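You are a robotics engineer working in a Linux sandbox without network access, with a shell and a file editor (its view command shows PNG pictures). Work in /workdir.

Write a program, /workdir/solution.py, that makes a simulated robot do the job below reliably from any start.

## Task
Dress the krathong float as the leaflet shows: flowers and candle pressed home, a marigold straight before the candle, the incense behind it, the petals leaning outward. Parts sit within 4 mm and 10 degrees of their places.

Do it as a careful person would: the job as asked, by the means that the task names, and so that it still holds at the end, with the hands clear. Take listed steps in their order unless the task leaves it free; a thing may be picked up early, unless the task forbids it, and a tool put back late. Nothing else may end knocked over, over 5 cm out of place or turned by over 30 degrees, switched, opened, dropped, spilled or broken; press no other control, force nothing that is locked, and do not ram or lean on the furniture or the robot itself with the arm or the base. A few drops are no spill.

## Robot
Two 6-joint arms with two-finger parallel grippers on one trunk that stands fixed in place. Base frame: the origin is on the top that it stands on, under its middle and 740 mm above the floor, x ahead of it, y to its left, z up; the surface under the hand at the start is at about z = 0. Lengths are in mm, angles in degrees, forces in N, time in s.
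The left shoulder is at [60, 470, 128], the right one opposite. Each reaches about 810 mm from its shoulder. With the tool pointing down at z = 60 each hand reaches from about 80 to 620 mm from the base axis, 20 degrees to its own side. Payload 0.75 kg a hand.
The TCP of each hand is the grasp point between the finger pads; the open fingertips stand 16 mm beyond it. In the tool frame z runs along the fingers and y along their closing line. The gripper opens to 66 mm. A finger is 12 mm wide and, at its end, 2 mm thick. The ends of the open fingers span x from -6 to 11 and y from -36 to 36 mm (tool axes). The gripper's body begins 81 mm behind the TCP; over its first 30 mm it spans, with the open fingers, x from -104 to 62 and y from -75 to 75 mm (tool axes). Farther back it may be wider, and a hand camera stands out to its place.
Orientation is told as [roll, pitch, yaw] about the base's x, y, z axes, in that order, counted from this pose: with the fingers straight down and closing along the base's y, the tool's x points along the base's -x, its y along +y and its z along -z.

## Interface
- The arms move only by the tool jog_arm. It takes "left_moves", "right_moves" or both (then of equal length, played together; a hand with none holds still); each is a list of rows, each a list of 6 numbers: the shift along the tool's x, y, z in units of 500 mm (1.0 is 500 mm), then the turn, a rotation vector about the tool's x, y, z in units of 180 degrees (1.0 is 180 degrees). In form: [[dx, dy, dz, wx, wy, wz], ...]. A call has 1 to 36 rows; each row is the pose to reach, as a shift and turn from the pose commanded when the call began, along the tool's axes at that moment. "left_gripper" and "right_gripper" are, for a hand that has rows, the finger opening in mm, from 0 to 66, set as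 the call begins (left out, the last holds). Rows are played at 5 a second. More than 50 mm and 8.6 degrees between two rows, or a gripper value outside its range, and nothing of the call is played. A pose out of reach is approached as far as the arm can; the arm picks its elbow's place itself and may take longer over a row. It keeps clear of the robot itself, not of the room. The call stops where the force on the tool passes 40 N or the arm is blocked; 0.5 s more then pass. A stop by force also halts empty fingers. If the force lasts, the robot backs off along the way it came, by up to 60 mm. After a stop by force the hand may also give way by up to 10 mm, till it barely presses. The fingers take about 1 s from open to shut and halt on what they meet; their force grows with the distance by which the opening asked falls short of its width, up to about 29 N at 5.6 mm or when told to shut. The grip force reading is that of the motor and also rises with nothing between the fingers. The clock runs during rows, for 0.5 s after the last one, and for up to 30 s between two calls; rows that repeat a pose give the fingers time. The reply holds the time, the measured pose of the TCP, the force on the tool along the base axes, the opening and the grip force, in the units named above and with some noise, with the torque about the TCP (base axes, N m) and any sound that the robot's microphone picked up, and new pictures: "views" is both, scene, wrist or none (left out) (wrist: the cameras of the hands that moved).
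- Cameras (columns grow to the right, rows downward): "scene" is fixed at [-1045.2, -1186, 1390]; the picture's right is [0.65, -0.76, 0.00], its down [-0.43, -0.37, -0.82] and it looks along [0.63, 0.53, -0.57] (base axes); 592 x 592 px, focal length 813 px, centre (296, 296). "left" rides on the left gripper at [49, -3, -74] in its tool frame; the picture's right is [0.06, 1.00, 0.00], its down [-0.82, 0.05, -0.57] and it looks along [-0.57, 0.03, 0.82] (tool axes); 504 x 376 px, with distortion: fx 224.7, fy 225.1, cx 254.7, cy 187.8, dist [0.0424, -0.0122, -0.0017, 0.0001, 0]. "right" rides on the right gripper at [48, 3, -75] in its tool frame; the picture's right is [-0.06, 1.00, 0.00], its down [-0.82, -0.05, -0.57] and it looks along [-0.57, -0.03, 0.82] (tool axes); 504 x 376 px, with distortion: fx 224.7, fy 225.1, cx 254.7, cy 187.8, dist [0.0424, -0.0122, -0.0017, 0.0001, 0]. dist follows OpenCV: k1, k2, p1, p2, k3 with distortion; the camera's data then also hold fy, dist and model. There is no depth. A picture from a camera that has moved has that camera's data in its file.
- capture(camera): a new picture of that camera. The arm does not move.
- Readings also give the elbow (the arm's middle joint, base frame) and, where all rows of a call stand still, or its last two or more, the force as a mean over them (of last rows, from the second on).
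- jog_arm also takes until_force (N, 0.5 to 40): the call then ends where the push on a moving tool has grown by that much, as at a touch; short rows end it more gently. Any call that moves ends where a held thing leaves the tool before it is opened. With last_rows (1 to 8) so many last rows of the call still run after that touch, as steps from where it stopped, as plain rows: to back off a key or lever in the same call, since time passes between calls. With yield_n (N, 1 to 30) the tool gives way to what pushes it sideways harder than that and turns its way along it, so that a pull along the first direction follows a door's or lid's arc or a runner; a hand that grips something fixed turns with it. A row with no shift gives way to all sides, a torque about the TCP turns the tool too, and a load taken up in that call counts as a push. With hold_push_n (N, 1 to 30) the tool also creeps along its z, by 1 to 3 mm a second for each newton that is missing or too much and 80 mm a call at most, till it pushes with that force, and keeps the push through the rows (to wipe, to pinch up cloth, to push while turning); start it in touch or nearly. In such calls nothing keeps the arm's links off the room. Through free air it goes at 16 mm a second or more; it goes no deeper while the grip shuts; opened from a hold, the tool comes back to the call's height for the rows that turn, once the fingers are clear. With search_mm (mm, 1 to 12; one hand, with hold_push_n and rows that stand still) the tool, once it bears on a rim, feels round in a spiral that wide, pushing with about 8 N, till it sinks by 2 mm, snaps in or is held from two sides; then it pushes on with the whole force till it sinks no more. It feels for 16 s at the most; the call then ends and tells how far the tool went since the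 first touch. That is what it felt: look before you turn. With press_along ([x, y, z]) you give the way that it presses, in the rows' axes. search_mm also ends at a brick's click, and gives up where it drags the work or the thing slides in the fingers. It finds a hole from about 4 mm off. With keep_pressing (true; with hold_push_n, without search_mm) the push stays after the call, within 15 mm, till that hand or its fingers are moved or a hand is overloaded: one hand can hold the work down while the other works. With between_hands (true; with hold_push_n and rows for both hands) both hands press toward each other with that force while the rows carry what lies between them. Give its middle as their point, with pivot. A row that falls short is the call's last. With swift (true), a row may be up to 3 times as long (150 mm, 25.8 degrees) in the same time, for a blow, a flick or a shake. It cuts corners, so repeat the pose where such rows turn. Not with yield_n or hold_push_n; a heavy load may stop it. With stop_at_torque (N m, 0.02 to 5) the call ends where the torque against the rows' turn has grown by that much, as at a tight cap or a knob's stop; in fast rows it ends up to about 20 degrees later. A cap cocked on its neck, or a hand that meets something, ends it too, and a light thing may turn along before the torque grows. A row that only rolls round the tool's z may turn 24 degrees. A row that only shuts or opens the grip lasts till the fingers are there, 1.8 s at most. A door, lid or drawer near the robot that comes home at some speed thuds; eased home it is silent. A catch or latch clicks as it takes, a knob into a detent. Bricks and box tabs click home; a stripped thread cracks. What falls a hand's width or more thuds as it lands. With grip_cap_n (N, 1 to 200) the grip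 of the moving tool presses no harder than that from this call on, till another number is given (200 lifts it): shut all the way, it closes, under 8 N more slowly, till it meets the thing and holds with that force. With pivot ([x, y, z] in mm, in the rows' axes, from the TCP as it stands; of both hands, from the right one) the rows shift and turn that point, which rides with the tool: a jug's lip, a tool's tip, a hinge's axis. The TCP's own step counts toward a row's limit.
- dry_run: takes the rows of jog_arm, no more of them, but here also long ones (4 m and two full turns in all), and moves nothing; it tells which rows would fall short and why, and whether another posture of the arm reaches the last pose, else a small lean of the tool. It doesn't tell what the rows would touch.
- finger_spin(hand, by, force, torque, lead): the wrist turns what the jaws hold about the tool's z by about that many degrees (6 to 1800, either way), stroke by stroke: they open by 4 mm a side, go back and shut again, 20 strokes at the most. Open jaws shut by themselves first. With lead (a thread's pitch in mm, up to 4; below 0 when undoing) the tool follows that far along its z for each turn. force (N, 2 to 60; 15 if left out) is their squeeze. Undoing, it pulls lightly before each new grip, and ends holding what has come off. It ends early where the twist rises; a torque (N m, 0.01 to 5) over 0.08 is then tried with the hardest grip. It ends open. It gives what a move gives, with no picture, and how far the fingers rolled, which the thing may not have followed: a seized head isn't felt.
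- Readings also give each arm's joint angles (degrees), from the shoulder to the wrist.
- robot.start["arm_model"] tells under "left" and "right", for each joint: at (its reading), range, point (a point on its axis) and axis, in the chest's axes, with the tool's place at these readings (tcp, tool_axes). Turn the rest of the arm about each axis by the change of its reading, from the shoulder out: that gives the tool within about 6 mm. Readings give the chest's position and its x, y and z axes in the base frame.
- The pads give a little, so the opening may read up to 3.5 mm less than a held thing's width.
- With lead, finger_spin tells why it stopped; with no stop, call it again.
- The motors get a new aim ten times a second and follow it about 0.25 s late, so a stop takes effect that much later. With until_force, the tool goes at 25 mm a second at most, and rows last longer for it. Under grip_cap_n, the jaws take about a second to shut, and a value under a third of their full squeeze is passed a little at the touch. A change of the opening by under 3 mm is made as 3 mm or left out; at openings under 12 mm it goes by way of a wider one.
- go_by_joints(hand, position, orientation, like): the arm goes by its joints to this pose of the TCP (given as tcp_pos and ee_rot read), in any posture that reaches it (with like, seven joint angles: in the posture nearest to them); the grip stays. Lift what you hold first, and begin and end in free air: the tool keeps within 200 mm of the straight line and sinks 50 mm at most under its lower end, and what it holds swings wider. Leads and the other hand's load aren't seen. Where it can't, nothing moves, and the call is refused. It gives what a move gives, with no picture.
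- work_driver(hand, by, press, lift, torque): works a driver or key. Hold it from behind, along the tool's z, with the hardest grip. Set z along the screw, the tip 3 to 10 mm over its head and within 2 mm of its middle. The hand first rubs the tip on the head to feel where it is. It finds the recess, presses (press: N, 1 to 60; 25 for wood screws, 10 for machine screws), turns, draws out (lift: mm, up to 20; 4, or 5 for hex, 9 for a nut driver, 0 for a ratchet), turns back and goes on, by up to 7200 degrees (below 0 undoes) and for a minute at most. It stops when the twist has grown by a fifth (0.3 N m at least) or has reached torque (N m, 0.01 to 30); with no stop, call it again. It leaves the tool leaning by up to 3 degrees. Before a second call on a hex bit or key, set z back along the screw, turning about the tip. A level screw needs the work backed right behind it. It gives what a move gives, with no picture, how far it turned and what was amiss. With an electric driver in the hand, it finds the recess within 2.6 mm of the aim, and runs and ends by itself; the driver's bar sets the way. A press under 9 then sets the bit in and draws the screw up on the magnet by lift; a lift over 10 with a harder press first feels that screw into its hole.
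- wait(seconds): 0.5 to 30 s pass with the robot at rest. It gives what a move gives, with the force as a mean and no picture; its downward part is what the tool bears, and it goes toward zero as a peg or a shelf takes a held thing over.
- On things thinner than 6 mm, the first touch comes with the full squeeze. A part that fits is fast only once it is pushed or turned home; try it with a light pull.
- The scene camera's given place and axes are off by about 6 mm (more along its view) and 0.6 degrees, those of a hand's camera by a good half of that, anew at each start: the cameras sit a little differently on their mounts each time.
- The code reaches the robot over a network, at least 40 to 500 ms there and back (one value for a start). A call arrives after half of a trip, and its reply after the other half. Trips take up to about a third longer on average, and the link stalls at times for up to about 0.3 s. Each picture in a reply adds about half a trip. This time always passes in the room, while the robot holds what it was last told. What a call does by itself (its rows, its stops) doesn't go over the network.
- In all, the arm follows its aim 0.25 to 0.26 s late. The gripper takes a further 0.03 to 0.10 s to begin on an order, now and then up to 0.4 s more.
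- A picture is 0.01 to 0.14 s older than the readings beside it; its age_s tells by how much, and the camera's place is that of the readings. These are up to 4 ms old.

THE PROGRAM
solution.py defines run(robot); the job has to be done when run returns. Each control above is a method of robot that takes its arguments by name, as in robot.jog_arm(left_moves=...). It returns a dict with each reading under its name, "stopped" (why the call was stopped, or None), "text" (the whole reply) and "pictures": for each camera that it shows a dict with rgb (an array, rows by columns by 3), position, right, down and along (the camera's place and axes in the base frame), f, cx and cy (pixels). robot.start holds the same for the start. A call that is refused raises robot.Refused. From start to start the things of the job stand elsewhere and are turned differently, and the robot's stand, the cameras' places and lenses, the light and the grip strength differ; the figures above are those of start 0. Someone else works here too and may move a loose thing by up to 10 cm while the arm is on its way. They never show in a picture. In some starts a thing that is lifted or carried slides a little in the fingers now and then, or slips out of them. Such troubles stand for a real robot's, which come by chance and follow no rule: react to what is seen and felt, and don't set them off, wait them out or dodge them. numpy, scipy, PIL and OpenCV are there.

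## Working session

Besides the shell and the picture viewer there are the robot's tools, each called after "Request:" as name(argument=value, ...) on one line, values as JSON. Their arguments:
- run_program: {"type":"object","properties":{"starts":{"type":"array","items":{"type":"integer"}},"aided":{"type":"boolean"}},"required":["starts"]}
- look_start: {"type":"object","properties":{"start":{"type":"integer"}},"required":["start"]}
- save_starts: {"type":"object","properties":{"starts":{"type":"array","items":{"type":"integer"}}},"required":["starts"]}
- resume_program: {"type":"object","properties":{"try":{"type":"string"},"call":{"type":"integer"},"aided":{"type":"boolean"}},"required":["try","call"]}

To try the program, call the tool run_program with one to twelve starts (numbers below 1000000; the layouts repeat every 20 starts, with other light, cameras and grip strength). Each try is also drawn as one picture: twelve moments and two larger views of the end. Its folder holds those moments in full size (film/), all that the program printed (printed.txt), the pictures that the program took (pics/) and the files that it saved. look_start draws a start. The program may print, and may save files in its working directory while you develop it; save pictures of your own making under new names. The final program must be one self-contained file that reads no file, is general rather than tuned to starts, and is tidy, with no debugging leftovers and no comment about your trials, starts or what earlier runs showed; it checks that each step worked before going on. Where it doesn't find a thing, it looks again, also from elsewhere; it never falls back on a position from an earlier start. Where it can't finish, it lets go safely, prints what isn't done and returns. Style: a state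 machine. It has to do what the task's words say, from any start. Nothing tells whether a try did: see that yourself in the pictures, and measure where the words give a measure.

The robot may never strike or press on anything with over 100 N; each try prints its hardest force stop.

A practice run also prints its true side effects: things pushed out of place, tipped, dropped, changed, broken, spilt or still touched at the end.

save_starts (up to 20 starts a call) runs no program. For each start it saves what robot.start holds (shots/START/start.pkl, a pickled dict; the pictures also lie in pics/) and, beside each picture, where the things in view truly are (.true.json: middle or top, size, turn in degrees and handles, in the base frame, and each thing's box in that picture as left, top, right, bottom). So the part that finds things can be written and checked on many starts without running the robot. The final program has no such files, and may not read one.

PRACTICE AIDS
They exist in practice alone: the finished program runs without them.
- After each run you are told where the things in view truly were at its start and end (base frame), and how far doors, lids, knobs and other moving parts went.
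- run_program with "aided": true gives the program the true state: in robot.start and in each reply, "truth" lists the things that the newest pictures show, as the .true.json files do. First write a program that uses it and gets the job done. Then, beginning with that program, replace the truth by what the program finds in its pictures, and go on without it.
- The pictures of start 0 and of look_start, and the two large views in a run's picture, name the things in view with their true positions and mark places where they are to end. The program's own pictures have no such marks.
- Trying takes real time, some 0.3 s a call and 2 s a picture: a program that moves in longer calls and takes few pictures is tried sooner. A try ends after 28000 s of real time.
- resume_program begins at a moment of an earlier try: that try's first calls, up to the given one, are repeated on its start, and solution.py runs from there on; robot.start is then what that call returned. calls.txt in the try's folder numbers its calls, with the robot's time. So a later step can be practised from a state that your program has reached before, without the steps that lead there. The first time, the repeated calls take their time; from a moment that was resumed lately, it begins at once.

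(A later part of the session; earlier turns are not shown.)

View /workdir/tmp/a.jpg

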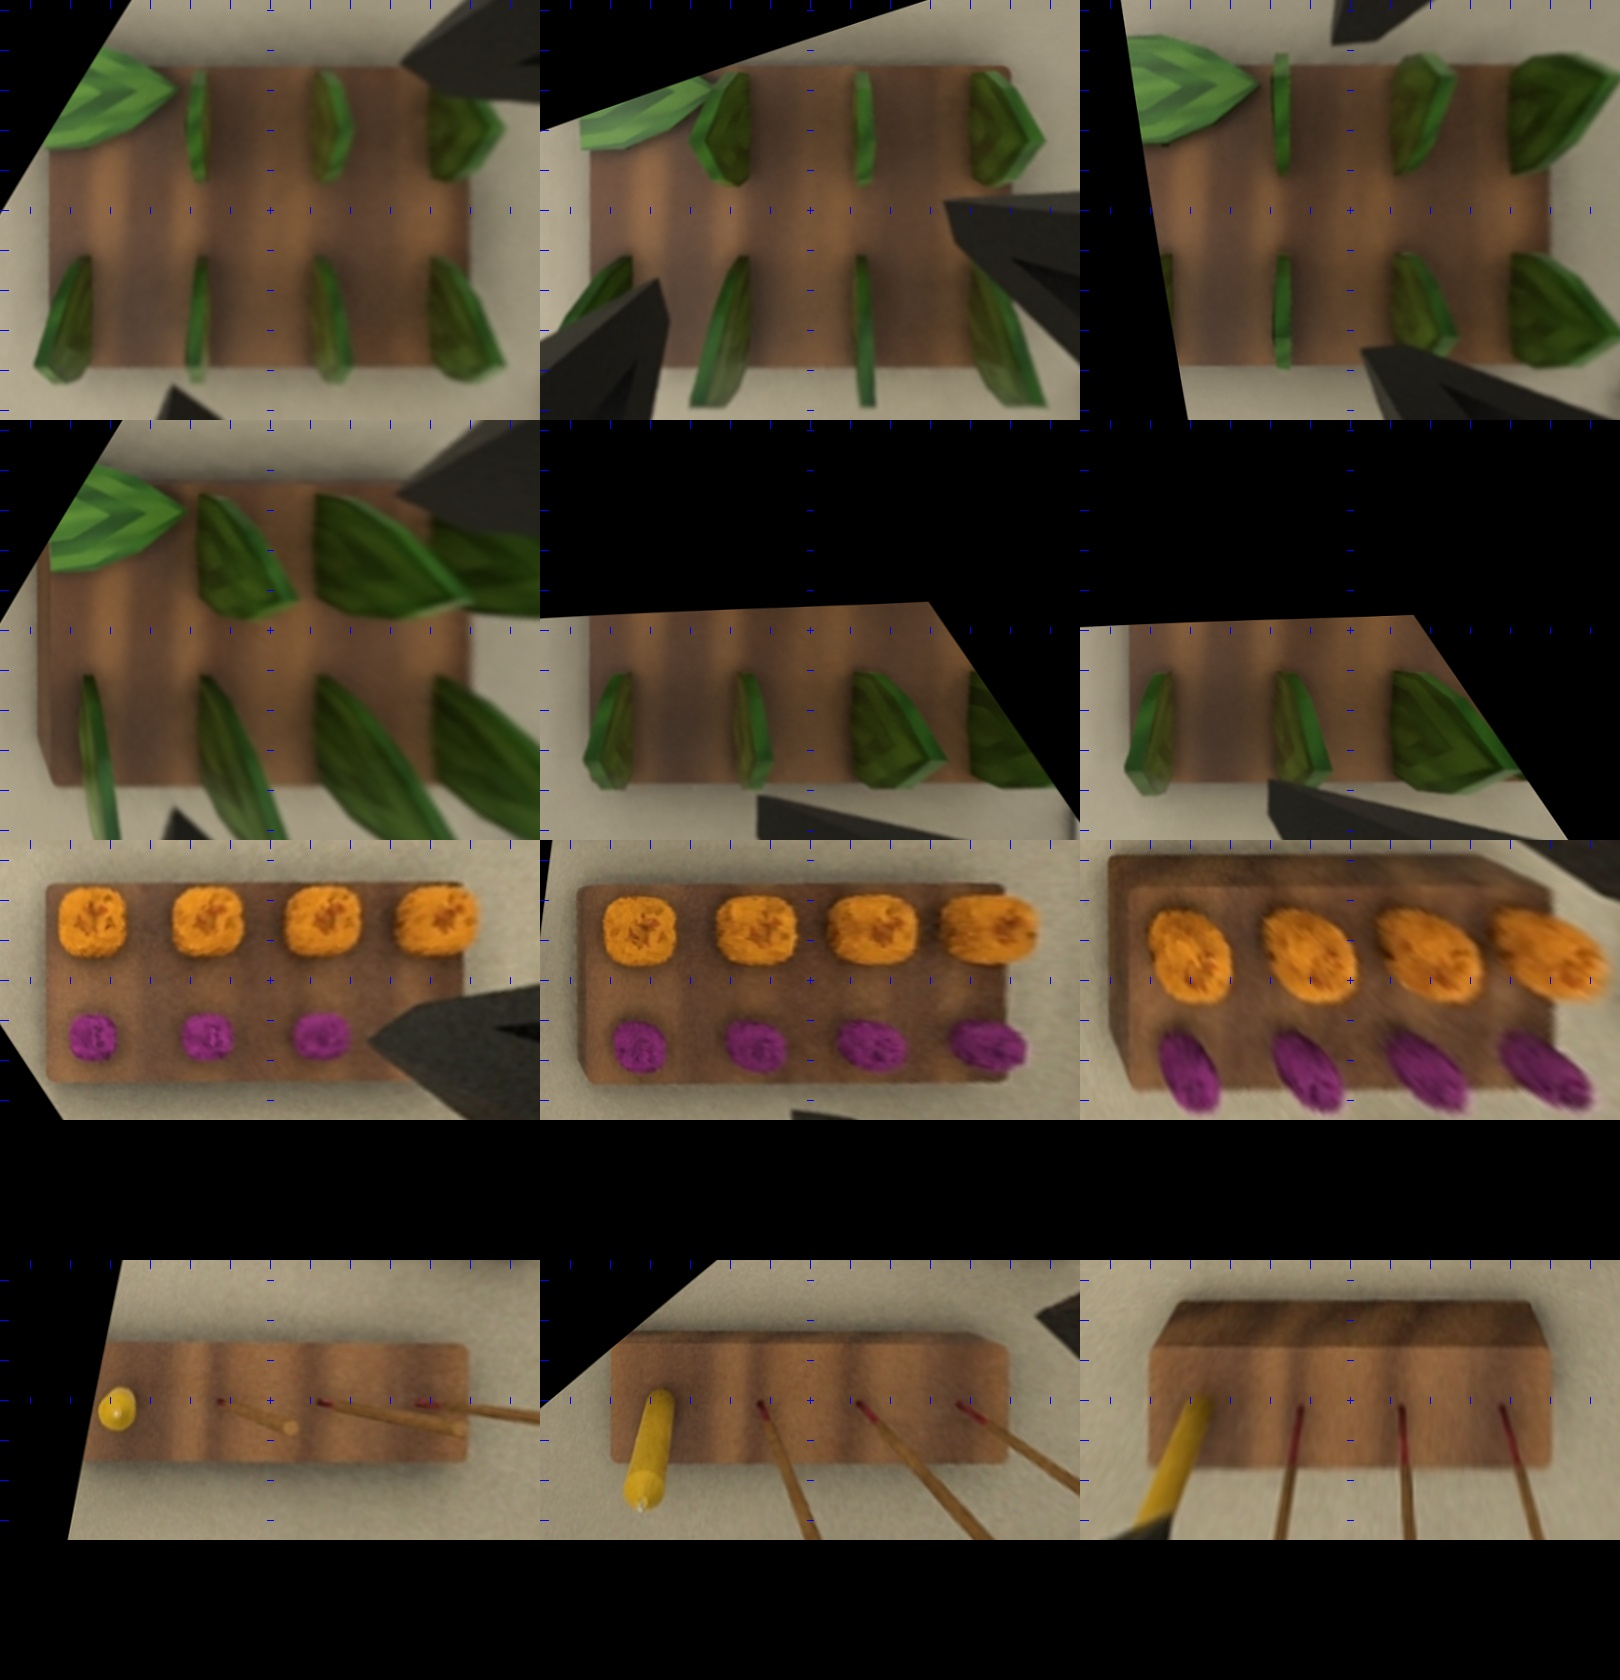

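```bash
cd /workdir && ls && wc -l src/*.py && cat build.py
```

```text
__pycache__
build.py
devwrap.py
kr.py
lib0.py
lib1.py
pics
runs
shots
solution.py
src
start0
tmp
vis0.py
  101 src/a_geom.py
  131 src/b_arm.py
  171 src/c_vision.py
  102 src/d_hand.py
   62 src/e_parts.py
  194 src/f_things.py
  761 total
import sys,glob
# build.py final | dev [extra file]
src=''.join(open(f).read() for f in sorted(glob.glob('/workdir/src/*.py')))
if sys.argv[1]=='final': open('/workdir/solution.py','w').write(src.rstrip()+'\n')
else:
    open('/workdir/kr.py','w').write(src)
    extra=open(sys.argv[2]).read() if len(sys.argv)>2 else ''
    open('/workdir/solution.py','w').write(src+'\n'+extra+'\n'+open('/workdir/devwrap.py').read())
```

```bash
cd /workdir && cat src/a_geom.py src/b_arm.py src/c_vision.py
```

```text
"""Dress a krathong float with two arms, guided by the hand cameras."""
import copy
from dataclasses import dataclass

import cv2
import numpy as np
from scipy.optimize import least_squares
from scipy.spatial.transform import Rotation

# ---------------------------------------------------------------- geometry
# Lengths are in mm and angles in degrees. A pose is a 4 x 4 matrix.

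UP = np.array([0.0, 0.0, 1.0])


def vec(*values):
    return np.array(values, float)


def length(v):
    return float(np.linalg.norm(v))


def unit(v):
    return np.asarray(v, float) / max(length(v), 1e-9)


def wrap(angle):
    return (angle + 180.0) % 360.0 - 180.0


def heading(v):
    return float(np.degrees(np.arctan2(v[1], v[0])))


def shift(x, y=None, z=None):
    pose = np.eye(4)
    pose[:3, 3] = x if y is None else (x, y, z)
    return pose


def _turn(i, j, angle):
    c, s = np.cos(np.radians(angle)), np.sin(np.radians(angle))
    pose = np.eye(4)
    pose[i, i], pose[i, j], pose[j, i], pose[j, j] = c, -s, s, c
    return pose


def rot_x(angle):
    return _turn(1, 2, angle)


def rot_y(angle):
    return _turn(2, 0, angle)


def rot_z(angle):
    return _turn(0, 1, angle)


def rot(rotvec):
    pose = np.eye(4)
    pose[:3, :3] = cv2.Rodrigues(np.radians(np.asarray(rotvec, float)))[0]
    return pose


def rotvec_of(pose):
    return Rotation.from_matrix(pose[:3, :3]).as_rotvec(degrees=True)


def inverse(pose):
    out = np.eye(4)
    out[:3, :3] = pose[:3, :3].T
    out[:3, 3] = -pose[:3, :3].T @ pose[:3, 3]
    return out


def apply(pose, points):
    return np.asarray(points, float) @ pose[:3, :3].T + pose[:3, 3]


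def nudge(pose, change, about=None):
    """The pose shifted by change[:3] and turned by change[3:], both along the outer axes."""
    about = pose[:3, 3] if about is None else about
    return shift(about + change[:3]) @ rot(change[3:]) @ shift(-about) @ pose


def difference(a, b):
    """The shift and turn that take pose b to pose a."""
    return np.r_[a[:3, 3] - b[:3, 3], rotvec_of(a @ inverse(b))]


def flat(x, y, yaw):
    return shift(x, y, 0.0) @ rot_z(yaw)


def hand_pose(position, yaw, lean=0.0):
    """Fingers down with the camera looking toward yaw, leaning forward by lean."""
    return shift(position) @ rot_z(yaw) @ rot_y(180.0 - lean)


# ---------------------------------------------------------------- the arms

UPPER_ARM, FOREARM, HAND = vec(60.0, 0.0, 300.0), 300.0, 199.7
JOINT_LOW = vec(-170, -98, 24, -165, -100, -168)
JOINT_HIGH = vec(170, 66, 160, 165, 121, 168)
STIFFNESS = np.radians(vec(43, 265, 227, 10.4, 37, 10.4))      # N m per degree
PLAY = vec(0.22, 0.6, 0.45, 0.08, 0.12, 0.35)                  # half the friction band, degrees


class Trouble(Exception):
    """A step did not work out; the text says how."""


class Arm:
    """One arm. Its poses are as the motors read them; see Hand for true ones."""

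    def __init__(self, robot, side):
        self.robot, self.side = robot, side
        self.signs = vec(-1, 1, 1, -1, 1, -1) if side == "left" else np.ones(6)
        self.shoulder = robot.start["chest position"] + vec(*robot.start["arm_model"][side]["point"][1])
        self.take(robot.start)
        self.command = self.read.copy()
        self.play = PLAY.copy()
        self.load = np.zeros(6)     # where each joint's aim lies in its friction band, -1 to 1

    def take(self, reply):
        def reading(name):
            return np.array(reply[f"{self.side}_{name}"], float)
        roll, pitch, yaw = reading("ee_rot")
        self.read = shift(reading("tcp_pos")) @ rot_z(yaw) @ rot_y(pitch) @ rot_x(roll) @ rot_y(180)
        self.joints = reading("joint angles")[[0, 1, 3, 4, 5, 6]] * self.signs
        self.force = reading("contact_force")
        self.width = float(reading("width"))
        self.reply = reply

    def frames(self, q):
        waist = shift(self.shoulder) @ rot_z(q[0])
        upper = waist @ rot_y(q[1])
        elbow = upper @ shift(UPPER_ARM) @ rot_y(q[2])
        roll = elbow @ shift(0, 0, FOREARM) @ rot_z(q[3])
        wrist = roll @ rot_y(q[4])
        return waist, upper, elbow, roll, wrist, wrist @ shift(0, 0, HAND) @ rot_z(q[5])

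    def forward(self, q):
        return self.frames(q)[-1]

    def solve(self, pose):
        """Joint angles for a pose, elbow up; the arm stretches toward one that is too far."""
        wrist = pose[:3, 3] - HAND * pose[:3, 2] - self.shoulder
        upper, offset = length(UPPER_ARM), np.arctan2(UPPER_ARM[0], UPPER_ARM[2])
        bend = np.arccos(np.clip((wrist @ wrist - upper ** 2 - FOREARM ** 2) / (2 * upper * FOREARM), -1, 1))
        lift = np.arctan2(length(wrist[:2]), wrist[2]) - np.arctan2(FOREARM * np.sin(bend),
                                                                    upper + FOREARM * np.cos(bend))
        q = [heading(wrist), np.degrees(lift - offset), np.degrees(bend + offset)]
        m = (rot_y(-q[1] - q[2]) @ rot_z(-q[0]) @ pose)[:3, :3]
        return np.r_[q, np.degrees([np.arctan2(m[1, 2], m[0, 2]), np.arccos(np.clip(m[2, 2], -1, 1)),
                                    np.arctan2(m[2, 1], -m[2, 0])])]

    def margin(self, pose):
        """Degrees by which the pose stays inside the joints' useful ranges."""
        q = self.solve(pose)
        return float(min((q - JOINT_LOW).min(), (JOINT_HIGH - q).min(), q[4] - 15.0))

    def jacobian(self, point):
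        """How far a point on the tool moves for one degree of each joint."""
        frames = self.frames(self.joints)
        axes = [f[:3, k] for f, k in zip(frames, (2, 1, 1, 2, 1, 2))]
        return np.radians([np.cross(a, point - f[:3, 3]) for a, f in zip(axes, frames)]).T

    def send(self, poses, grip=None, **options):
        """Play commanded poses as rows and keep track of the command and the joints' friction."""
        before, aim_before = self.joints, self.solve(self.command)
        steps = [inverse(self.command) @ pose for pose in poses]
        options[f"{self.side}_moves"] = [np.r_[s[:3, 3] / 500, rotvec_of(s) / 180].tolist() for s in steps]
        if grip is not None:
            options[f"{self.side}_gripper"] = float(np.clip(grip, 0, 66))
        self.take(self.robot.jog_arm(**options))
        if self.reply["stopped"] or "out of reach" in self.reply["text"]:
            self.command, self.load = self.read.copy(), np.zeros(6)
            return False
        self.command = poses[-1]
        slip = self.solve(self.command) - aim_before - (self.joints - before)
        self.load = np.clip(self.load + slip / self.play, -1, 1)
        return True

    def follow(self, path, **options):
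        """Pass through read poses, with each joint's aim led across its friction band."""
        aim, q, load = self.solve(self.command), self.solve(self.read), self.load
        rest = aim - q - load * self.play
        poses, last = [], self.command
        for pose in path:
            step = self.solve(pose) - q
            q, load = q + step, np.where(np.abs(step) > 0.05, np.sign(step), load)
            goal = self.forward(q + rest + load * self.play)
            change = difference(goal, last)
            count = int(max(length(change[:3]) / 48, length(change[3:]) / 8.4)) + 1
            poses += [nudge(last, change * k / count) for k in range(1, count + 1)]
            last = goal
        while poses:
            count = 1
            while count < min(len(poses), 36) and length(difference(poses[count], self.command)[3:]) < 165:
                count += 1
            if not self.send(poses[:count], **options):
                return False
            poses = poses[count:]
        self.load = load
        return True

    def straight(self, start, goal, step):
        """Poses on a straight line; the hand turns the way that its joints allow."""
        q0, q1 = self.solve(start), self.solve(goal)
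        turn = max(length(difference(goal, start)[3:]), abs(q1[5] - q0[5] - q1[0] + q0[0]))
        count = int(max(length(goal[:3, 3] - start[:3, 3]) / step, turn / 7.0)) + 1
        path = []
        for t in np.arange(1, count + 1) / count:
            pose = nudge(start, difference(goal, start) * t) if turn < 20 else self.forward(q0 + (q1 - q0) * t)
            pose[:3, 3] = start[:3, 3] * (1 - t) + goal[:3, 3] * t
            path.append(pose)
        return path

    def learn_play(self):
        """Swing every joint a little both ways and see how far it trails its aim."""
        centre, swing, lag = self.solve(self.command), vec(1.5, 2.0, 2.0, 1.5, 1.5, 2.0), []
        for way in (-1, 1, -1):
            aim = self.solve(self.command)
            self.send([self.forward(aim + (centre + way * swing - aim) * t) for t in (0.3, 0.6, 0.8, 0.9, 1, 1)])
            lag.append(self.solve(self.command) - self.joints)
        self.play = np.clip((lag[1] - (lag[0] + lag[2]) / 2) / 2, 0.3 * PLAY, 3 * PLAY)
        self.load = -np.ones(6)


# ---------------------------------------------------------------- pictures

def ramp(value, zero, one):
    return np.clip((value - zero) / (one - zero), 0.0, 1.0)


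def sample(image, pixels):
    pixels = np.asarray(pixels, np.float32)
    values = cv2.remap(image, pixels.reshape(1, -1, 2), None, cv2.INTER_LINEAR)
    return values.reshape(pixels.shape[:-1] + image.shape[2:])


class View:
    """An undistorted picture, its colours relative to the table's, and the camera's pose."""

    def __init__(self, picture, pose, white):
        self.pose, self.focal = pose, picture["f"]
        self.centre = vec(picture["cx"], picture["cy"]) - 0.5
        lens = np.array([[self.focal, 0, self.centre[0]], [0, picture["fy"], self.centre[1]], [0, 0, 1]])
        self.matrix = lens.copy()
        self.matrix[1, 1] = self.focal
        self.size = vec(*picture["rgb"].shape[1::-1])
        maps = cv2.initUndistortRectifyMap(lens, np.asarray(picture["dist"], float), None, self.matrix,
                                           picture["rgb"].shape[1::-1], cv2.CV_32FC1)
        self.raw = cv2.remap(picture["rgb"].astype(np.float32), *maps, cv2.INTER_LINEAR)
        self.paint(white)

    def paint(self, white):
        self.rgb = self.raw / np.float32(white)
        self.masks, self.marks = {}, None
        red, green, blue = np.moveaxis(cv2.GaussianBlur(self.rgb, (0, 0), 0.7) + 0.015, 2, 0)
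        self.bright = np.maximum(np.maximum(red, green), blue)
        self.red, self.blue = np.log(red / green), np.log(blue / green)

    def mask(self, colour):
        """How surely each pixel has this colour, from 0 to 1."""
        if colour not in self.masks:
            self.masks[colour] = np.minimum.reduce(COLOURS[colour](self)).astype(np.float32)
        return self.masks[colour]

    def project(self, points):
        local = apply(inverse(self.pose), points)
        return local[..., :2] / np.maximum(local[..., 2:], 1.0) * self.focal + self.centre

    def shows(self, pixels, border=4):
        return ((pixels > border) & (pixels < self.size - 1 - border)).all(axis=-1)

    def rays(self, pixels):
        slopes = (np.asarray(pixels, float) - self.centre) / self.focal
        return np.concatenate([slopes, np.ones_like(slopes[..., :1])], -1) @ self.pose[:3, :3].T

    def on_level(self, pixels, height):
        rays = self.rays(pixels)
        return self.pose[:3, 3] + rays * (height - self.pose[2, 3]) / np.minimum(rays[..., 2:], -1e-3)

    def share(self, colour, points):
        """How much of the colour shows at each point."""
        return sample(self.mask(colour), self.project(points))

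    def spots(self):
        """Centres and areas of small dark marks on a lighter ground."""
        if self.marks is not None:
            return self.marks
        grey = self.rgb[..., :2].mean(axis=2)
        ground = cv2.morphologyEx(grey, cv2.MORPH_CLOSE, np.ones((15, 15), np.uint8))
        count, labels, boxes, _ = cv2.connectedComponentsWithStats((grey < 0.6 * ground).astype(np.uint8))
        found = []
        for label, (x, y, width, height, area) in enumerate(boxes[1:count], 1):
            if not (2 < area < 1200 and self.shows(vec(x, y)) and self.shows(vec(x + width, y + height))):
                continue
            window = np.s_[y - 3:y + height + 3, x - 3:x + width + 3]
            core = (labels[window] == label).astype(np.uint8)
            near = cv2.dilate(core, np.ones((5, 5), np.uint8)) > 0
            around = grey[window][(cv2.dilate(core, np.ones((7, 7), np.uint8)) > 0) & ~near]
            level = np.median(around)
            weight = ramp(grey[window], 0.85 * level, 0.15 * level) * near
            if level > 0.25 and np.percentile(around, 5) > 0.55 * level and weight.sum() > 1:
                rows, columns = np.mgrid[window]
                found.append([(weight * columns).sum() / weight.sum(), (weight * rows).sum() / weight.sum(),
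                              weight.sum()])
        self.marks = np.array(found).reshape(-1, 3)
        return self.marks


COLOURS = {
    "black": lambda v: [ramp(v.bright, 0.62, 0.48), ramp(np.abs(v.red), 0.42, 0.28),
                        ramp(np.abs(v.blue), 0.55, 0.4)],
    "cloth": lambda v: [ramp(v.bright, 0.5, 0.65), ramp(np.abs(v.red), 0.16, 0.08), ramp(np.abs(v.blue), 0.2, 0.1)],
    "cream": lambda v: [ramp(v.bright, 0.85, 1.1), ramp(v.red, -0.01, -0.035), ramp(v.blue, 0.09, 0.03)],
    "pale": lambda v: [ramp(v.rgb[..., 0], 0.7, 0.95), ramp(v.red, -0.22, -0.12), ramp(v.red, 0.14, 0.06)],
    "wood": lambda v: [ramp(v.red, 0.1, 0.24), ramp(v.blue, 0.0, -0.08), ramp(v.blue, -0.85, -0.65)],
    "orange": lambda v: [ramp(v.red, 0.3, 0.4), ramp(v.blue, -0.55, -0.85)],
    "yellow": lambda v: [ramp(v.red, 0.45, 0.35), ramp(v.red, 0.0, 0.1), ramp(v.blue, -0.5, -0.8)],
    "purple": lambda v: [ramp(v.red, 0.2, 0.4), ramp(v.blue, 0.2, 0.5)],
    "red": lambda v: [ramp(v.red, 0.5, 0.9), ramp(v.blue, 0.5, 0.3), ramp(v.blue, -0.45, -0.25)],
    "green": lambda v: [ramp(v.red, -0.02, -0.18), ramp(v.blue, -0.25, -0.45)],
}


def silhouette(view, corners, spacing=4.0):
    """Points along the outline of a convex body, with the outward normals in the picture."""
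    pixels = view.project(corners)
    order = cv2.convexHull(pixels.astype(np.float32), returnPoints=False).ravel()
    sides = pixels[np.roll(order, -1)] - pixels[order]
    spans = np.linalg.norm(sides, axis=1) + 1e-9
    ends = np.cumsum(spans)
    along = np.linspace(0, ends[-1], int(np.clip(ends[-1] / spacing, 12, 400)), endpoint=False) + 0.5
    side = np.minimum(np.searchsorted(ends, along), len(order) - 1)
    part = (1 - (ends[side] - along) / spans[side])[:, None]
    points = corners[order[side]] * (1 - part) + corners[np.roll(order, -1)[side]] * part
    return points, sides[side][:, ::-1] * vec(1, -1) / spans[side, None]


def trace(view, points, normals, colour, reach, ground=None):
    """Where the colour ends across an expected outline: rows of point, normal and found pixel."""
    pixels = view.project(points)
    steps = np.arange(-reach - 3.0, reach + 3.1, 0.5)
    lines = pixels[:, None] + normals[:, None] * steps[:, None]
    inside = sample(view.mask(colour), lines) > 0.5
    ends = inside[:, 6:-7] & ~inside[:, 7:-6] & inside[:, 3:-10] & ~inside[:, 11:-2]
    at = np.where(ends, np.abs(steps[6:-7] + 0.25), np.inf).argmin(axis=1)
    rows = np.arange(len(points))
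    window = lines[rows[:, None], at[:, None] + np.arange(14)]
    colours = sample(view.rgb, window)
    inner, outer = colours[:, 1:4].mean(axis=1), colours[:, -4:-1].mean(axis=1)
    contrast = ((inner - outer) ** 2).sum(axis=1) + 1e-9
    filled = np.einsum("nkc,nc->nk", colours[:, 3:11] - outer[:, None], inner - outer) / contrast[:, None]
    found = window[:, 3] + normals * (0.5 * np.clip(filled, 0, 1).sum(axis=1, keepdims=True) - 0.25)
    beyond = window[:, -1]
    free = sample(view.mask(ground), beyond) > 0.5 if ground else sample(view.mask("black"), beyond) < 0.5
    good = ends[rows, at] & free & view.shows(found, 10) & (contrast > 0.002)
    return np.c_[points, normals, found, np.ones(len(points))][good]


def pin_down(points, pixels, weight):
    """Rows like those of trace for points that were found in both directions."""
    return np.vstack([np.c_[points, np.tile(normal, (len(points), 1)), pixels, np.full(len(points), weight)]
                      for normal in np.eye(2)])


class Fit:
    """A body's pose, moved from a guess until its features lie where the picture shows them.

    match(pose, reach) gives the rows of trace; spread tells how far the guess may be off
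    (a shift along and a turn about the axes of frame).
    """

    def __init__(self, view, guess, match, spread, reaches, frame):
        self.change, self.pose = np.zeros(6), guess
        prior = np.diag(1 / np.square(spread))
        for reach in reaches:
            self.rows = rows = match(self.pose, reach)
            body = apply(inverse(self.pose), rows[:, :3])
            for softness in (reach, reach / 2, reach / 4, reach / 4):
                points = apply(self.pose, body)
                pixels = view.project(points)
                self.misses = ((rows[:, 5:7] - pixels) * rows[:, 3:5]).sum(axis=1)
                slant = -((pixels - view.centre) * rows[:, 3:5]).sum(axis=1)
                depth = apply(inverse(view.pose), points)[:, 2:]
                push = np.c_[rows[:, 3:5] * view.focal, slant] / depth @ view.pose[:3, :3].T @ frame[:3, :3]
                lever = apply(inverse(frame), points) - self.change[:3]
                slopes = np.c_[push, np.radians(np.cross(lever, push))]
                weights = rows[:, 7] / (1 + (self.misses / max(softness, 0.6)) ** 2)
                self.information = slopes.T @ (slopes * weights[:, None]) + prior
                self.change += np.linalg.solve(self.information,
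                                               slopes.T @ (weights * self.misses) - prior @ self.change)
                self.pose = frame @ shift(self.change[:3]) @ rot(self.change[3:]) @ inverse(frame) @ guess
        self.count = int((np.abs(self.misses) < 1.2).sum())
        self.doubt = np.sqrt(np.diag(np.linalg.inv(self.information)))
```

```bash
cd /workdir && cat src/d_hand.py src/e_parts.py src/f_things.py
```

```text
# ---------------------------------------------------------------- the hands

FINGER_EDGE = np.array([[-5.4, -1.0], [-2.6, 15.2], [7.6, 15.2], [20.4, -22.0]])     # tool x, z
JOINT_ERROR = vec(0.8, 0.8, 3.0, 2.0, 4.0)          # usual offsets of joints 2 to 6, degrees


def camera_pose(picture):
    pose = shift(picture["position"])
    pose[:3, :3] = Rotation.from_matrix(np.transpose([picture[k] for k in ("right", "down", "along")])).as_matrix()
    return pose


def table_colour(views):
    """The commonest colour on the work area."""
    area = np.array([[x, y, 0.0] for x in range(120, 480, 8) for y in range(-420, 420, 8)])
    colours = np.vstack([sample(v.raw, p[v.shows(p) & (p[:, 1] < v.centre[1])])
                         for v in views for p in [v.project(area)]]) + 1.0
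    logs = np.log(colours)
    marks = np.c_[logs[:, 1] / 0.25, (logs[:, [0, 2]] - logs[:, 1:2]) / 0.04]
    plain = marks[::7][np.abs(marks[::7, 1:]).max(axis=1) < 9]
    votes = [(np.abs(marks - mark).max(axis=1) < 1).sum() for mark in plain]
    return np.median(colours[np.abs(marks - plain[np.argmax(votes)]).max(axis=1) < 1.5], axis=0)


class Hand(Arm):
    """An arm with its camera. It learns from pictures where its fingers truly are."""

    def __init__(self, robot, side):
        super().__init__(robot, side)
        self.mount = self.stated_mount = inverse(self.read) @ camera_pose(robot.start["pictures"][side])
        self.white = np.full(3, 160.0)
        self.offsets = np.zeros(6)      # true joint angles less the read ones
        self.model_doubt = vec(10.0, 4.0)       # of the height and the tilt
        self.trim = np.zeros(6)         # what the last picture added to the model
        self.trimmed_at = None

    def model(self, read, offsets):
        q = self.solve(read)
        return self.forward(q + offsets) @ inverse(self.forward(q)) @ read

    def true(self, read):
        return nudge(self.model(read, self.offsets), self.trim)

    def reading_for(self, pose):
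        return self.model(nudge(pose, -self.trim), -self.offsets)

    @property
    def pose(self):
        return self.true(self.read)

    def look(self):
        """A view from where the hand is now."""
        picture = self.robot.capture(camera=self.side)["pictures"][self.side]
        self.read, kept = camera_pose(picture) @ inverse(self.stated_mount), 0.0
        if self.trimmed_at is not None:
            moved = difference(self.read, self.trimmed_at)
            kept = np.exp(-length(moved[:3]) / 250 - length(moved[3:]) / 60)
        self.trim, self.trimmed_at = self.trim * kept, self.read if kept else None
        view = View(picture, self.pose @ self.mount, self.white)
        view.read, view.doubt = self.read, self.model_doubt * np.sqrt(1.02 - kept ** 2)
        return view

    def level(self, view, pose):
        """Take the height and tilt at which a flat thing appears as the hand's own error."""
        tcp = self.pose[:3, 3]
        tilt = np.r_[np.zeros(3), np.degrees(np.cross(pose[:3, 2], UP))]
        pose = nudge(pose, tilt, tcp)
        self.trim, self.trimmed_at = self.trim + tilt - np.r_[0, 0, pose[2, 3], 0, 0, 0], self.read
        view.pose = self.pose @ self.mount
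        return flat(pose[0, 3], pose[1, 3], heading(pose[:, 0]))

    def find_fingers(self, views):
        """Find the camera's place on the hand from the outline of the open fingertips."""
        view = copy.copy(views[0])
        view.pose, view.raw = self.mount, np.max([v.raw for v in views], axis=0)
        view.paint(self.white)

        def match(pose, reach):
            rows = []
            for side in (-0.5, 0.5):
                edge = np.insert(FINGER_EDGE, 1, side * self.width, axis=1)
                points, normals = silhouette(view, apply(pose, edge), 2.0)
                tip = apply(inverse(pose), points)[:, 2] > 0
                rows.append(trace(view, points[tip], normals[tip], "black", reach))
            return np.vstack(rows)
        fit = Fit(view, np.eye(4), match, vec(6, 3, 6, 0.1, 0.1, 0.2), (20, 10, 4, 2), shift(self.mount[:3, 3]))
        if fit.count < 40:
            raise Trouble("the fingertips do not show clearly")
        self.mount = inverse(fit.pose) @ self.mount

    def calibrate(self, views):
        """Find the joint offsets that put the table level and at zero in all these levelled views."""
        def errors(offsets):
            found = []
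            for view in views:
                error = self.model(view.read, np.r_[0, offsets]) @ self.mount @ inverse(view.pose)
                found += [apply(error, view.pose[:3, 3])[2] - view.pose[2, 3], *np.degrees(error[:2, 2]) / 0.3]
            return np.r_[found, offsets / JOINT_ERROR]
        self.offsets = np.r_[0, least_squares(errors, self.offsets[1:]).x]
        self.model_doubt, self.trim, self.trimmed_at = vec(2.0, 0.7), np.zeros(6), None


# ---------------------------------------------------------------- the parts
# A part's origin is the point of its pin or tab, with z up; a petal leans toward its x.

PETAL_BEND, PETAL_TAB = 12.0, 18.0
BLADE = shift(0, 0, PETAL_TAB) @ rot_y(PETAL_BEND)


def ring(radius, height, count=12):
    angles = np.arange(count) * 2 * np.pi / count
    return np.c_[radius * np.cos(angles), radius * np.sin(angles), np.full(count, height)]


def box(half_x, half_y, low, high):
    return np.array([[x, y, z] for x in (-half_x, half_x) for y in (-half_y, half_y) for z in (low, high)], float)


def rod(radius, low, high):
    return np.vstack([ring(radius, z) for z in np.linspace(low, high, int((high - low) / 5) + 2)])


def pompom(radius, half_height, middle, squareness):
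    """A flower head: something between a ball and a cube."""
    sphere = np.vstack([ring(np.cos(a), np.sin(a), 24) for a in np.radians(np.arange(-80, 81, 20))])
    sphere /= np.linalg.norm(sphere, squareness, axis=1, keepdims=True)
    return sphere * vec(radius, radius, half_height) + vec(0, 0, middle)


def blade():
    heights = np.linspace(0, 66, 12)
    widths = np.interp(heights, [0, 12, 24, 36, 48, 60, 66], [22, 25, 26, 23, 17, 7, 0.5])
    return apply(BLADE, [[x, y * width, z] for z, width in zip(heights, widths)
                         for x in (-2.5, 2.5) for y in (-1, -0.5, 0, 0.5, 1)])


@dataclass
class Kind:
    name: str
    colour: str
    body: np.ndarray        # points all over what shows of it
    racked: float           # how deep it stands in its rack
    seated: float           # and in the slice


KINDS = {kind.name: kind for kind in (
    Kind("marigold", "orange", pompom(16, 11, 33, 3.0), 20, 20),
    Kind("amaranth", "purple", pompom(11, 10, 32, 2.5), 20, 20),
    Kind("candle", "yellow", rod(6.5, 21, 96), 20, 20),
    Kind("incense", "wood", rod(2.3, 45, 140), 22, 22),
    Kind("petal", "green", blade(), 18, 18))}


class Part:
    """One part, placed relative to whatever holds it: a rack, a hand, the slice or the table."""

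    def __init__(self, kind, holder, local):
        self.kind, self.holder, self.local = KINDS[kind], holder, local

    @property
    def pose(self):
        return self.holder.pose @ self.local


# ---------------------------------------------------------------- the slice and the racks

SLICE_RADIUS, SLICE_TOP, RACK_TOP = 89.0, 36.0, 26.0
GRID_STEP, GRID_CORNER, GRID_SIZE = 3.0, vec(-30.0, -620.0), (230, 420)


def plan_view(views, score, height):
    """The views' scores laid out on a level plane, as seen from above."""
    cells = np.stack(np.meshgrid(*map(np.arange, GRID_SIZE), indexing="ij"), -1) * GRID_STEP + GRID_CORNER
    points = np.dstack([cells, np.full(GRID_SIZE, height)])
    total, seen = np.zeros(GRID_SIZE, np.float32), np.zeros(GRID_SIZE, np.float32)
    for view in views:
        pixels = view.project(points).astype(np.float32)
        steep = (view.pose[2, 3] - height) / np.linalg.norm(points - view.pose[:3, 3], axis=2)
        weight = view.shows(pixels) * ramp(steep, 0.3, 0.8) * cv2.remap(1 - view.mask("black"), pixels, None, 1)
        total += weight * cv2.remap(score(view), pixels, None, 1)
        seen += weight
    return total / np.maximum(seen, 0.5)


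class Thing:
    """Something loose that stands flat on the table."""

    pose = None

    def candidates(self, views, count=3):
        """The poses at which the thing's footprint best covers its colours."""
        chart = plan_view(views, self.score, self.top)
        cells = (np.stack(np.mgrid[-55:56, -55:56], -1) * GRID_STEP).reshape(-1, 2)
        scores = []
        for yaw in self.yaws:
            gap = self.distance(apply(rot_z(-yaw), np.c_[cells, np.zeros(len(cells))])).reshape(111, 111)
            stamp = (gap < -2) - 0.7 * ((gap > 8) & (gap < 26))
            scores.append(cv2.filter2D(chart, -1, stamp / (gap < -2).sum(), borderType=cv2.BORDER_CONSTANT))
        best, yaws = np.max(scores, axis=0), np.argmax(scores, axis=0)
        for _ in range(count):
            cell = np.unravel_index(best.argmax(), best.shape)
            if best[cell] > 0.15:
                yield flat(*(GRID_CORNER + GRID_STEP * vec(*cell)), self.yaws[yaws[cell]])
            cv2.circle(best, (int(cell[1]), int(cell[0])), 12, -9.0, -1)

    def fit(self, hand, view, guess, slack, reaches, match=None):
        spread = vec(slack, slack, view.doubt[0], view.doubt[1], view.doubt[1], slack / 2)
        return Fit(view, guess, lambda pose, reach: (match or self.match)(view, pose, reach), spread, reaches,
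                   shift(hand.true(view.read)[:3, 3]))

    def track(self, hand, view):
        """Find the thing in a new view, where it was or wherever it has been moved to."""
        if self.pose is not None:
            for slack, reaches in ((3.0, (6, 3, 2)), (8.0, (20, 10, 4, 2))):
                if self.accept(hand, view, self.fit(hand, view, self.pose, slack, reaches)):
                    return True
        for guess in self.candidates([view]):
            if self.accept(hand, view, self.fit(hand, view, self.refine(hand, view, guess), 10.0, (12, 6, 3, 2))):
                return True
        return False

    def refine(self, hand, view, guess):
        return guess

    def accept(self, hand, view, fit):
        if not self.agrees(view, fit):
            return False
        self.pose = hand.level(view, fit.pose)
        return True


class Seat:
    """A hole or slot in the slice; its x points outward, and it takes one kind of part."""

    def __init__(self, kind, pose):
        self.kind, self.pose, self.filled = kind, shift(0, 0, SLICE_TOP) @ pose, False
        mouth = box(1.7, 10.55, 0, 0)[[0, 2, 6, 4]] if kind == "petal" else ring(2.32, 0)
        self.mouth = apply(self.pose, mouth)


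class Slice(Thing):
    """The banana trunk slice. The candle's front is toward its -y."""

    name, top, yaws = "slice", SLICE_TOP, [0.0]

    def __init__(self):
        self.seats = [Seat(("marigold", "amaranth")[k % 2], rot_z(45 * k) @ shift(53, 0, 0)) for k in range(8)]
        self.seats += [Seat("candle", shift(0, -13, 0))]
        self.seats += [Seat("incense", shift(x, y, 0)) for x, y in ((0, 19), (18, 12), (-18, 12))]
        self.seats += [Seat("petal", rot_z(22.5 + 45 * k) @ shift(79, 0, 0)) for k in range(8)]

    def distance(self, points):
        return np.linalg.norm(points[..., :2], axis=-1) - SLICE_RADIUS

    def score(self, view):
        cream = view.mask("cream")
        return cream - 0.6 * view.mask("cloth") * (1 - cream) - view.mask("wood")

    def match_rim(self, view, pose, reach):
        rows = trace(view, *silhouette(view, apply(pose, ring(SLICE_RADIUS - 2.5, SLICE_TOP, 90)), 5), "pale", reach)
        rows[:, 7] = 0.1
        return rows

    def match_holes(self, view, pose, reach):
        points, pixels, spots = [], [], view.spots()
        for seat in self.seats if len(spots) else []:
            mouth = view.project(apply(pose, seat.mouth))
            if seat.filled or not view.shows(mouth).all():
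                continue
            middle = (pose @ seat.pose)[:3, 3]
            moments = cv2.moments((mouth - view.project(middle)).astype(np.float32))
            found = spots[:, :2] - vec(moments["m10"], moments["m01"]) / max(moments["m00"], 1e-6)
            misses = np.linalg.norm(found - view.project(middle), axis=1)
            misses[np.abs(spots[:, 2] - moments["m00"]) > 0.3 * moments["m00"] + 5] = np.inf
            if misses.min() < reach:
                points.append(middle)
                pixels.append(found[misses.argmin()])
        return pin_down(np.reshape(points, (-1, 3)), np.reshape(pixels, (-1, 2)), 10.0)

    def match(self, view, pose, reach):
        return np.vstack([self.match_holes(view, pose, reach), self.match_rim(view, pose, reach)])

    def refine(self, hand, view, guess):
        """Centre a rough pose by the rim, then turn it until holes and parts are where they show."""
        guess = self.fit(hand, view, guess, 15.0, (25, 12, 6, 3), self.match_rim).pose
        spots = view.spots()[:, :2]
        holes = np.array([seat.pose[:3, 3] for seat in self.seats if not seat.filled]).reshape(-1, 3)
        heads = [(KINDS[seat.kind].colour, apply(seat.pose, vec(0, 0, 12))) for seat in self.seats if seat.filled]
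        scale = view.focal / length(guess[:3, 3] - view.pose[:3, 3])

        def merit(pose):
            gaps = np.linalg.norm(view.project(apply(pose, holes))[:, None] - spots, axis=2) / scale
            return (np.exp(-(gaps.min(axis=1, initial=99) / 4) ** 2).sum()
                    + 0.5 * sum(view.share(colour, apply(pose, head)) for colour, head in heads))
        return max((guess @ rot_z(yaw) for yaw in range(0, 360, 2)), key=merit)

    def agrees(self, view, fit):
        """Most of the open holes on bare, visible ground are where the fit expects them."""
        found = ((fit.rows[:, 7] > 1) & (np.abs(fit.misses) < 1.0)).sum() // 2
        rim = ((fit.rows[:, 7] < 1) & (np.abs(fit.misses) < 1.5)).sum()
        missing = sum(view.share("pale", apply(fit.pose, seat.mouth)).min() > 0.5
                      and view.share("pale", (fit.pose @ seat.pose)[:3, 3]) > 0.9
                      for seat in self.seats if not seat.filled)
        return missing <= found // 8 and (found >= 5 or (found >= 1 and rim >= 25))


class Rack(Thing):
    """A wooden block with parts standing in it."""

    top, yaws = RACK_TOP, np.arange(-90.0, 90.0, 6.0)

    def __init__(self, name, half, places):
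        self.name, self.half = name, vec(*half)
        self.parts = [Part(kind, self, place @ shift(0, 0, RACK_TOP - KINDS[kind].racked)) for kind, place in places]

    def distance(self, points):
        return (np.abs(points[..., :2]) - self.half).max(axis=-1)

    def score(self, view):
        own = {part.kind.colour for part in self.parts}
        return view.mask("wood") - view.mask("cloth") + sum(view.mask(colour) * (1 if colour in own else -2)
                                                            for colour in ("orange", "purple", "green"))

    def outline(self, view, pose):
        points, normals = silhouette(view, apply(pose, box(*self.half, 0, RACK_TOP)))
        straight = (np.abs(apply(inverse(pose), points)[:, :2]) - self.half).min(axis=1) < -6
        return points[straight], normals[straight]

    def match(self, view, pose, reach):
        rows = trace(view, *self.outline(view, pose), "wood", reach, "cloth")
        rows[:, 7] = 0.5
        return rows

    def refine(self, hand, view, guess):
        """Fit a rough pose by the edges and take the way round in which the parts show best."""
        guess = self.fit(hand, view, guess, 15.0, (25, 12, 6, 3)).pose
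        return max((guess, guess @ rot_z(180)), key=lambda pose: self.parts_shown(view, pose))

    def parts_shown(self, view, pose):
        return sum(view.share(part.kind.colour, apply(pose @ part.local, part.kind.body)).mean()
                   for part in self.parts if part.holder is self and part.kind.name != "incense")

    def agrees(self, view, fit):
        """The edges fit in both directions, and no bare table shows inside them."""
        points, normals = self.outline(view, fit.pose)
        bare = (sample(view.mask("cloth"), view.project(points) - 4 * normals) > 0.5).sum()
        return fit.count >= 20 and bare <= 0.1 * fit.count and fit.count > 0.75 * len(fit.misses)


def make_racks():
    flowers = [(kind, shift(x, y, 0)) for kind, y in (("marigold", 27.5), ("amaranth", -27.5))
               for x in (-82.5, -27.5, 27.5, 82.5)]
    sticks = [("incense" if x > -75 else "candle", shift(x, 0, 0)) for x in (-75, -25, 25, 75)]
    petals = [("petal", flat(x, y, 180) @ rot_y(3)) for x in (-87, -29, 29, 87) for y in (-45, 45)]
    return (Rack("flower rack", (105, 50), flowers), Rack("stick rack", (100, 30), sticks),
            Rack("petal rack", (105, 75), petals))
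```

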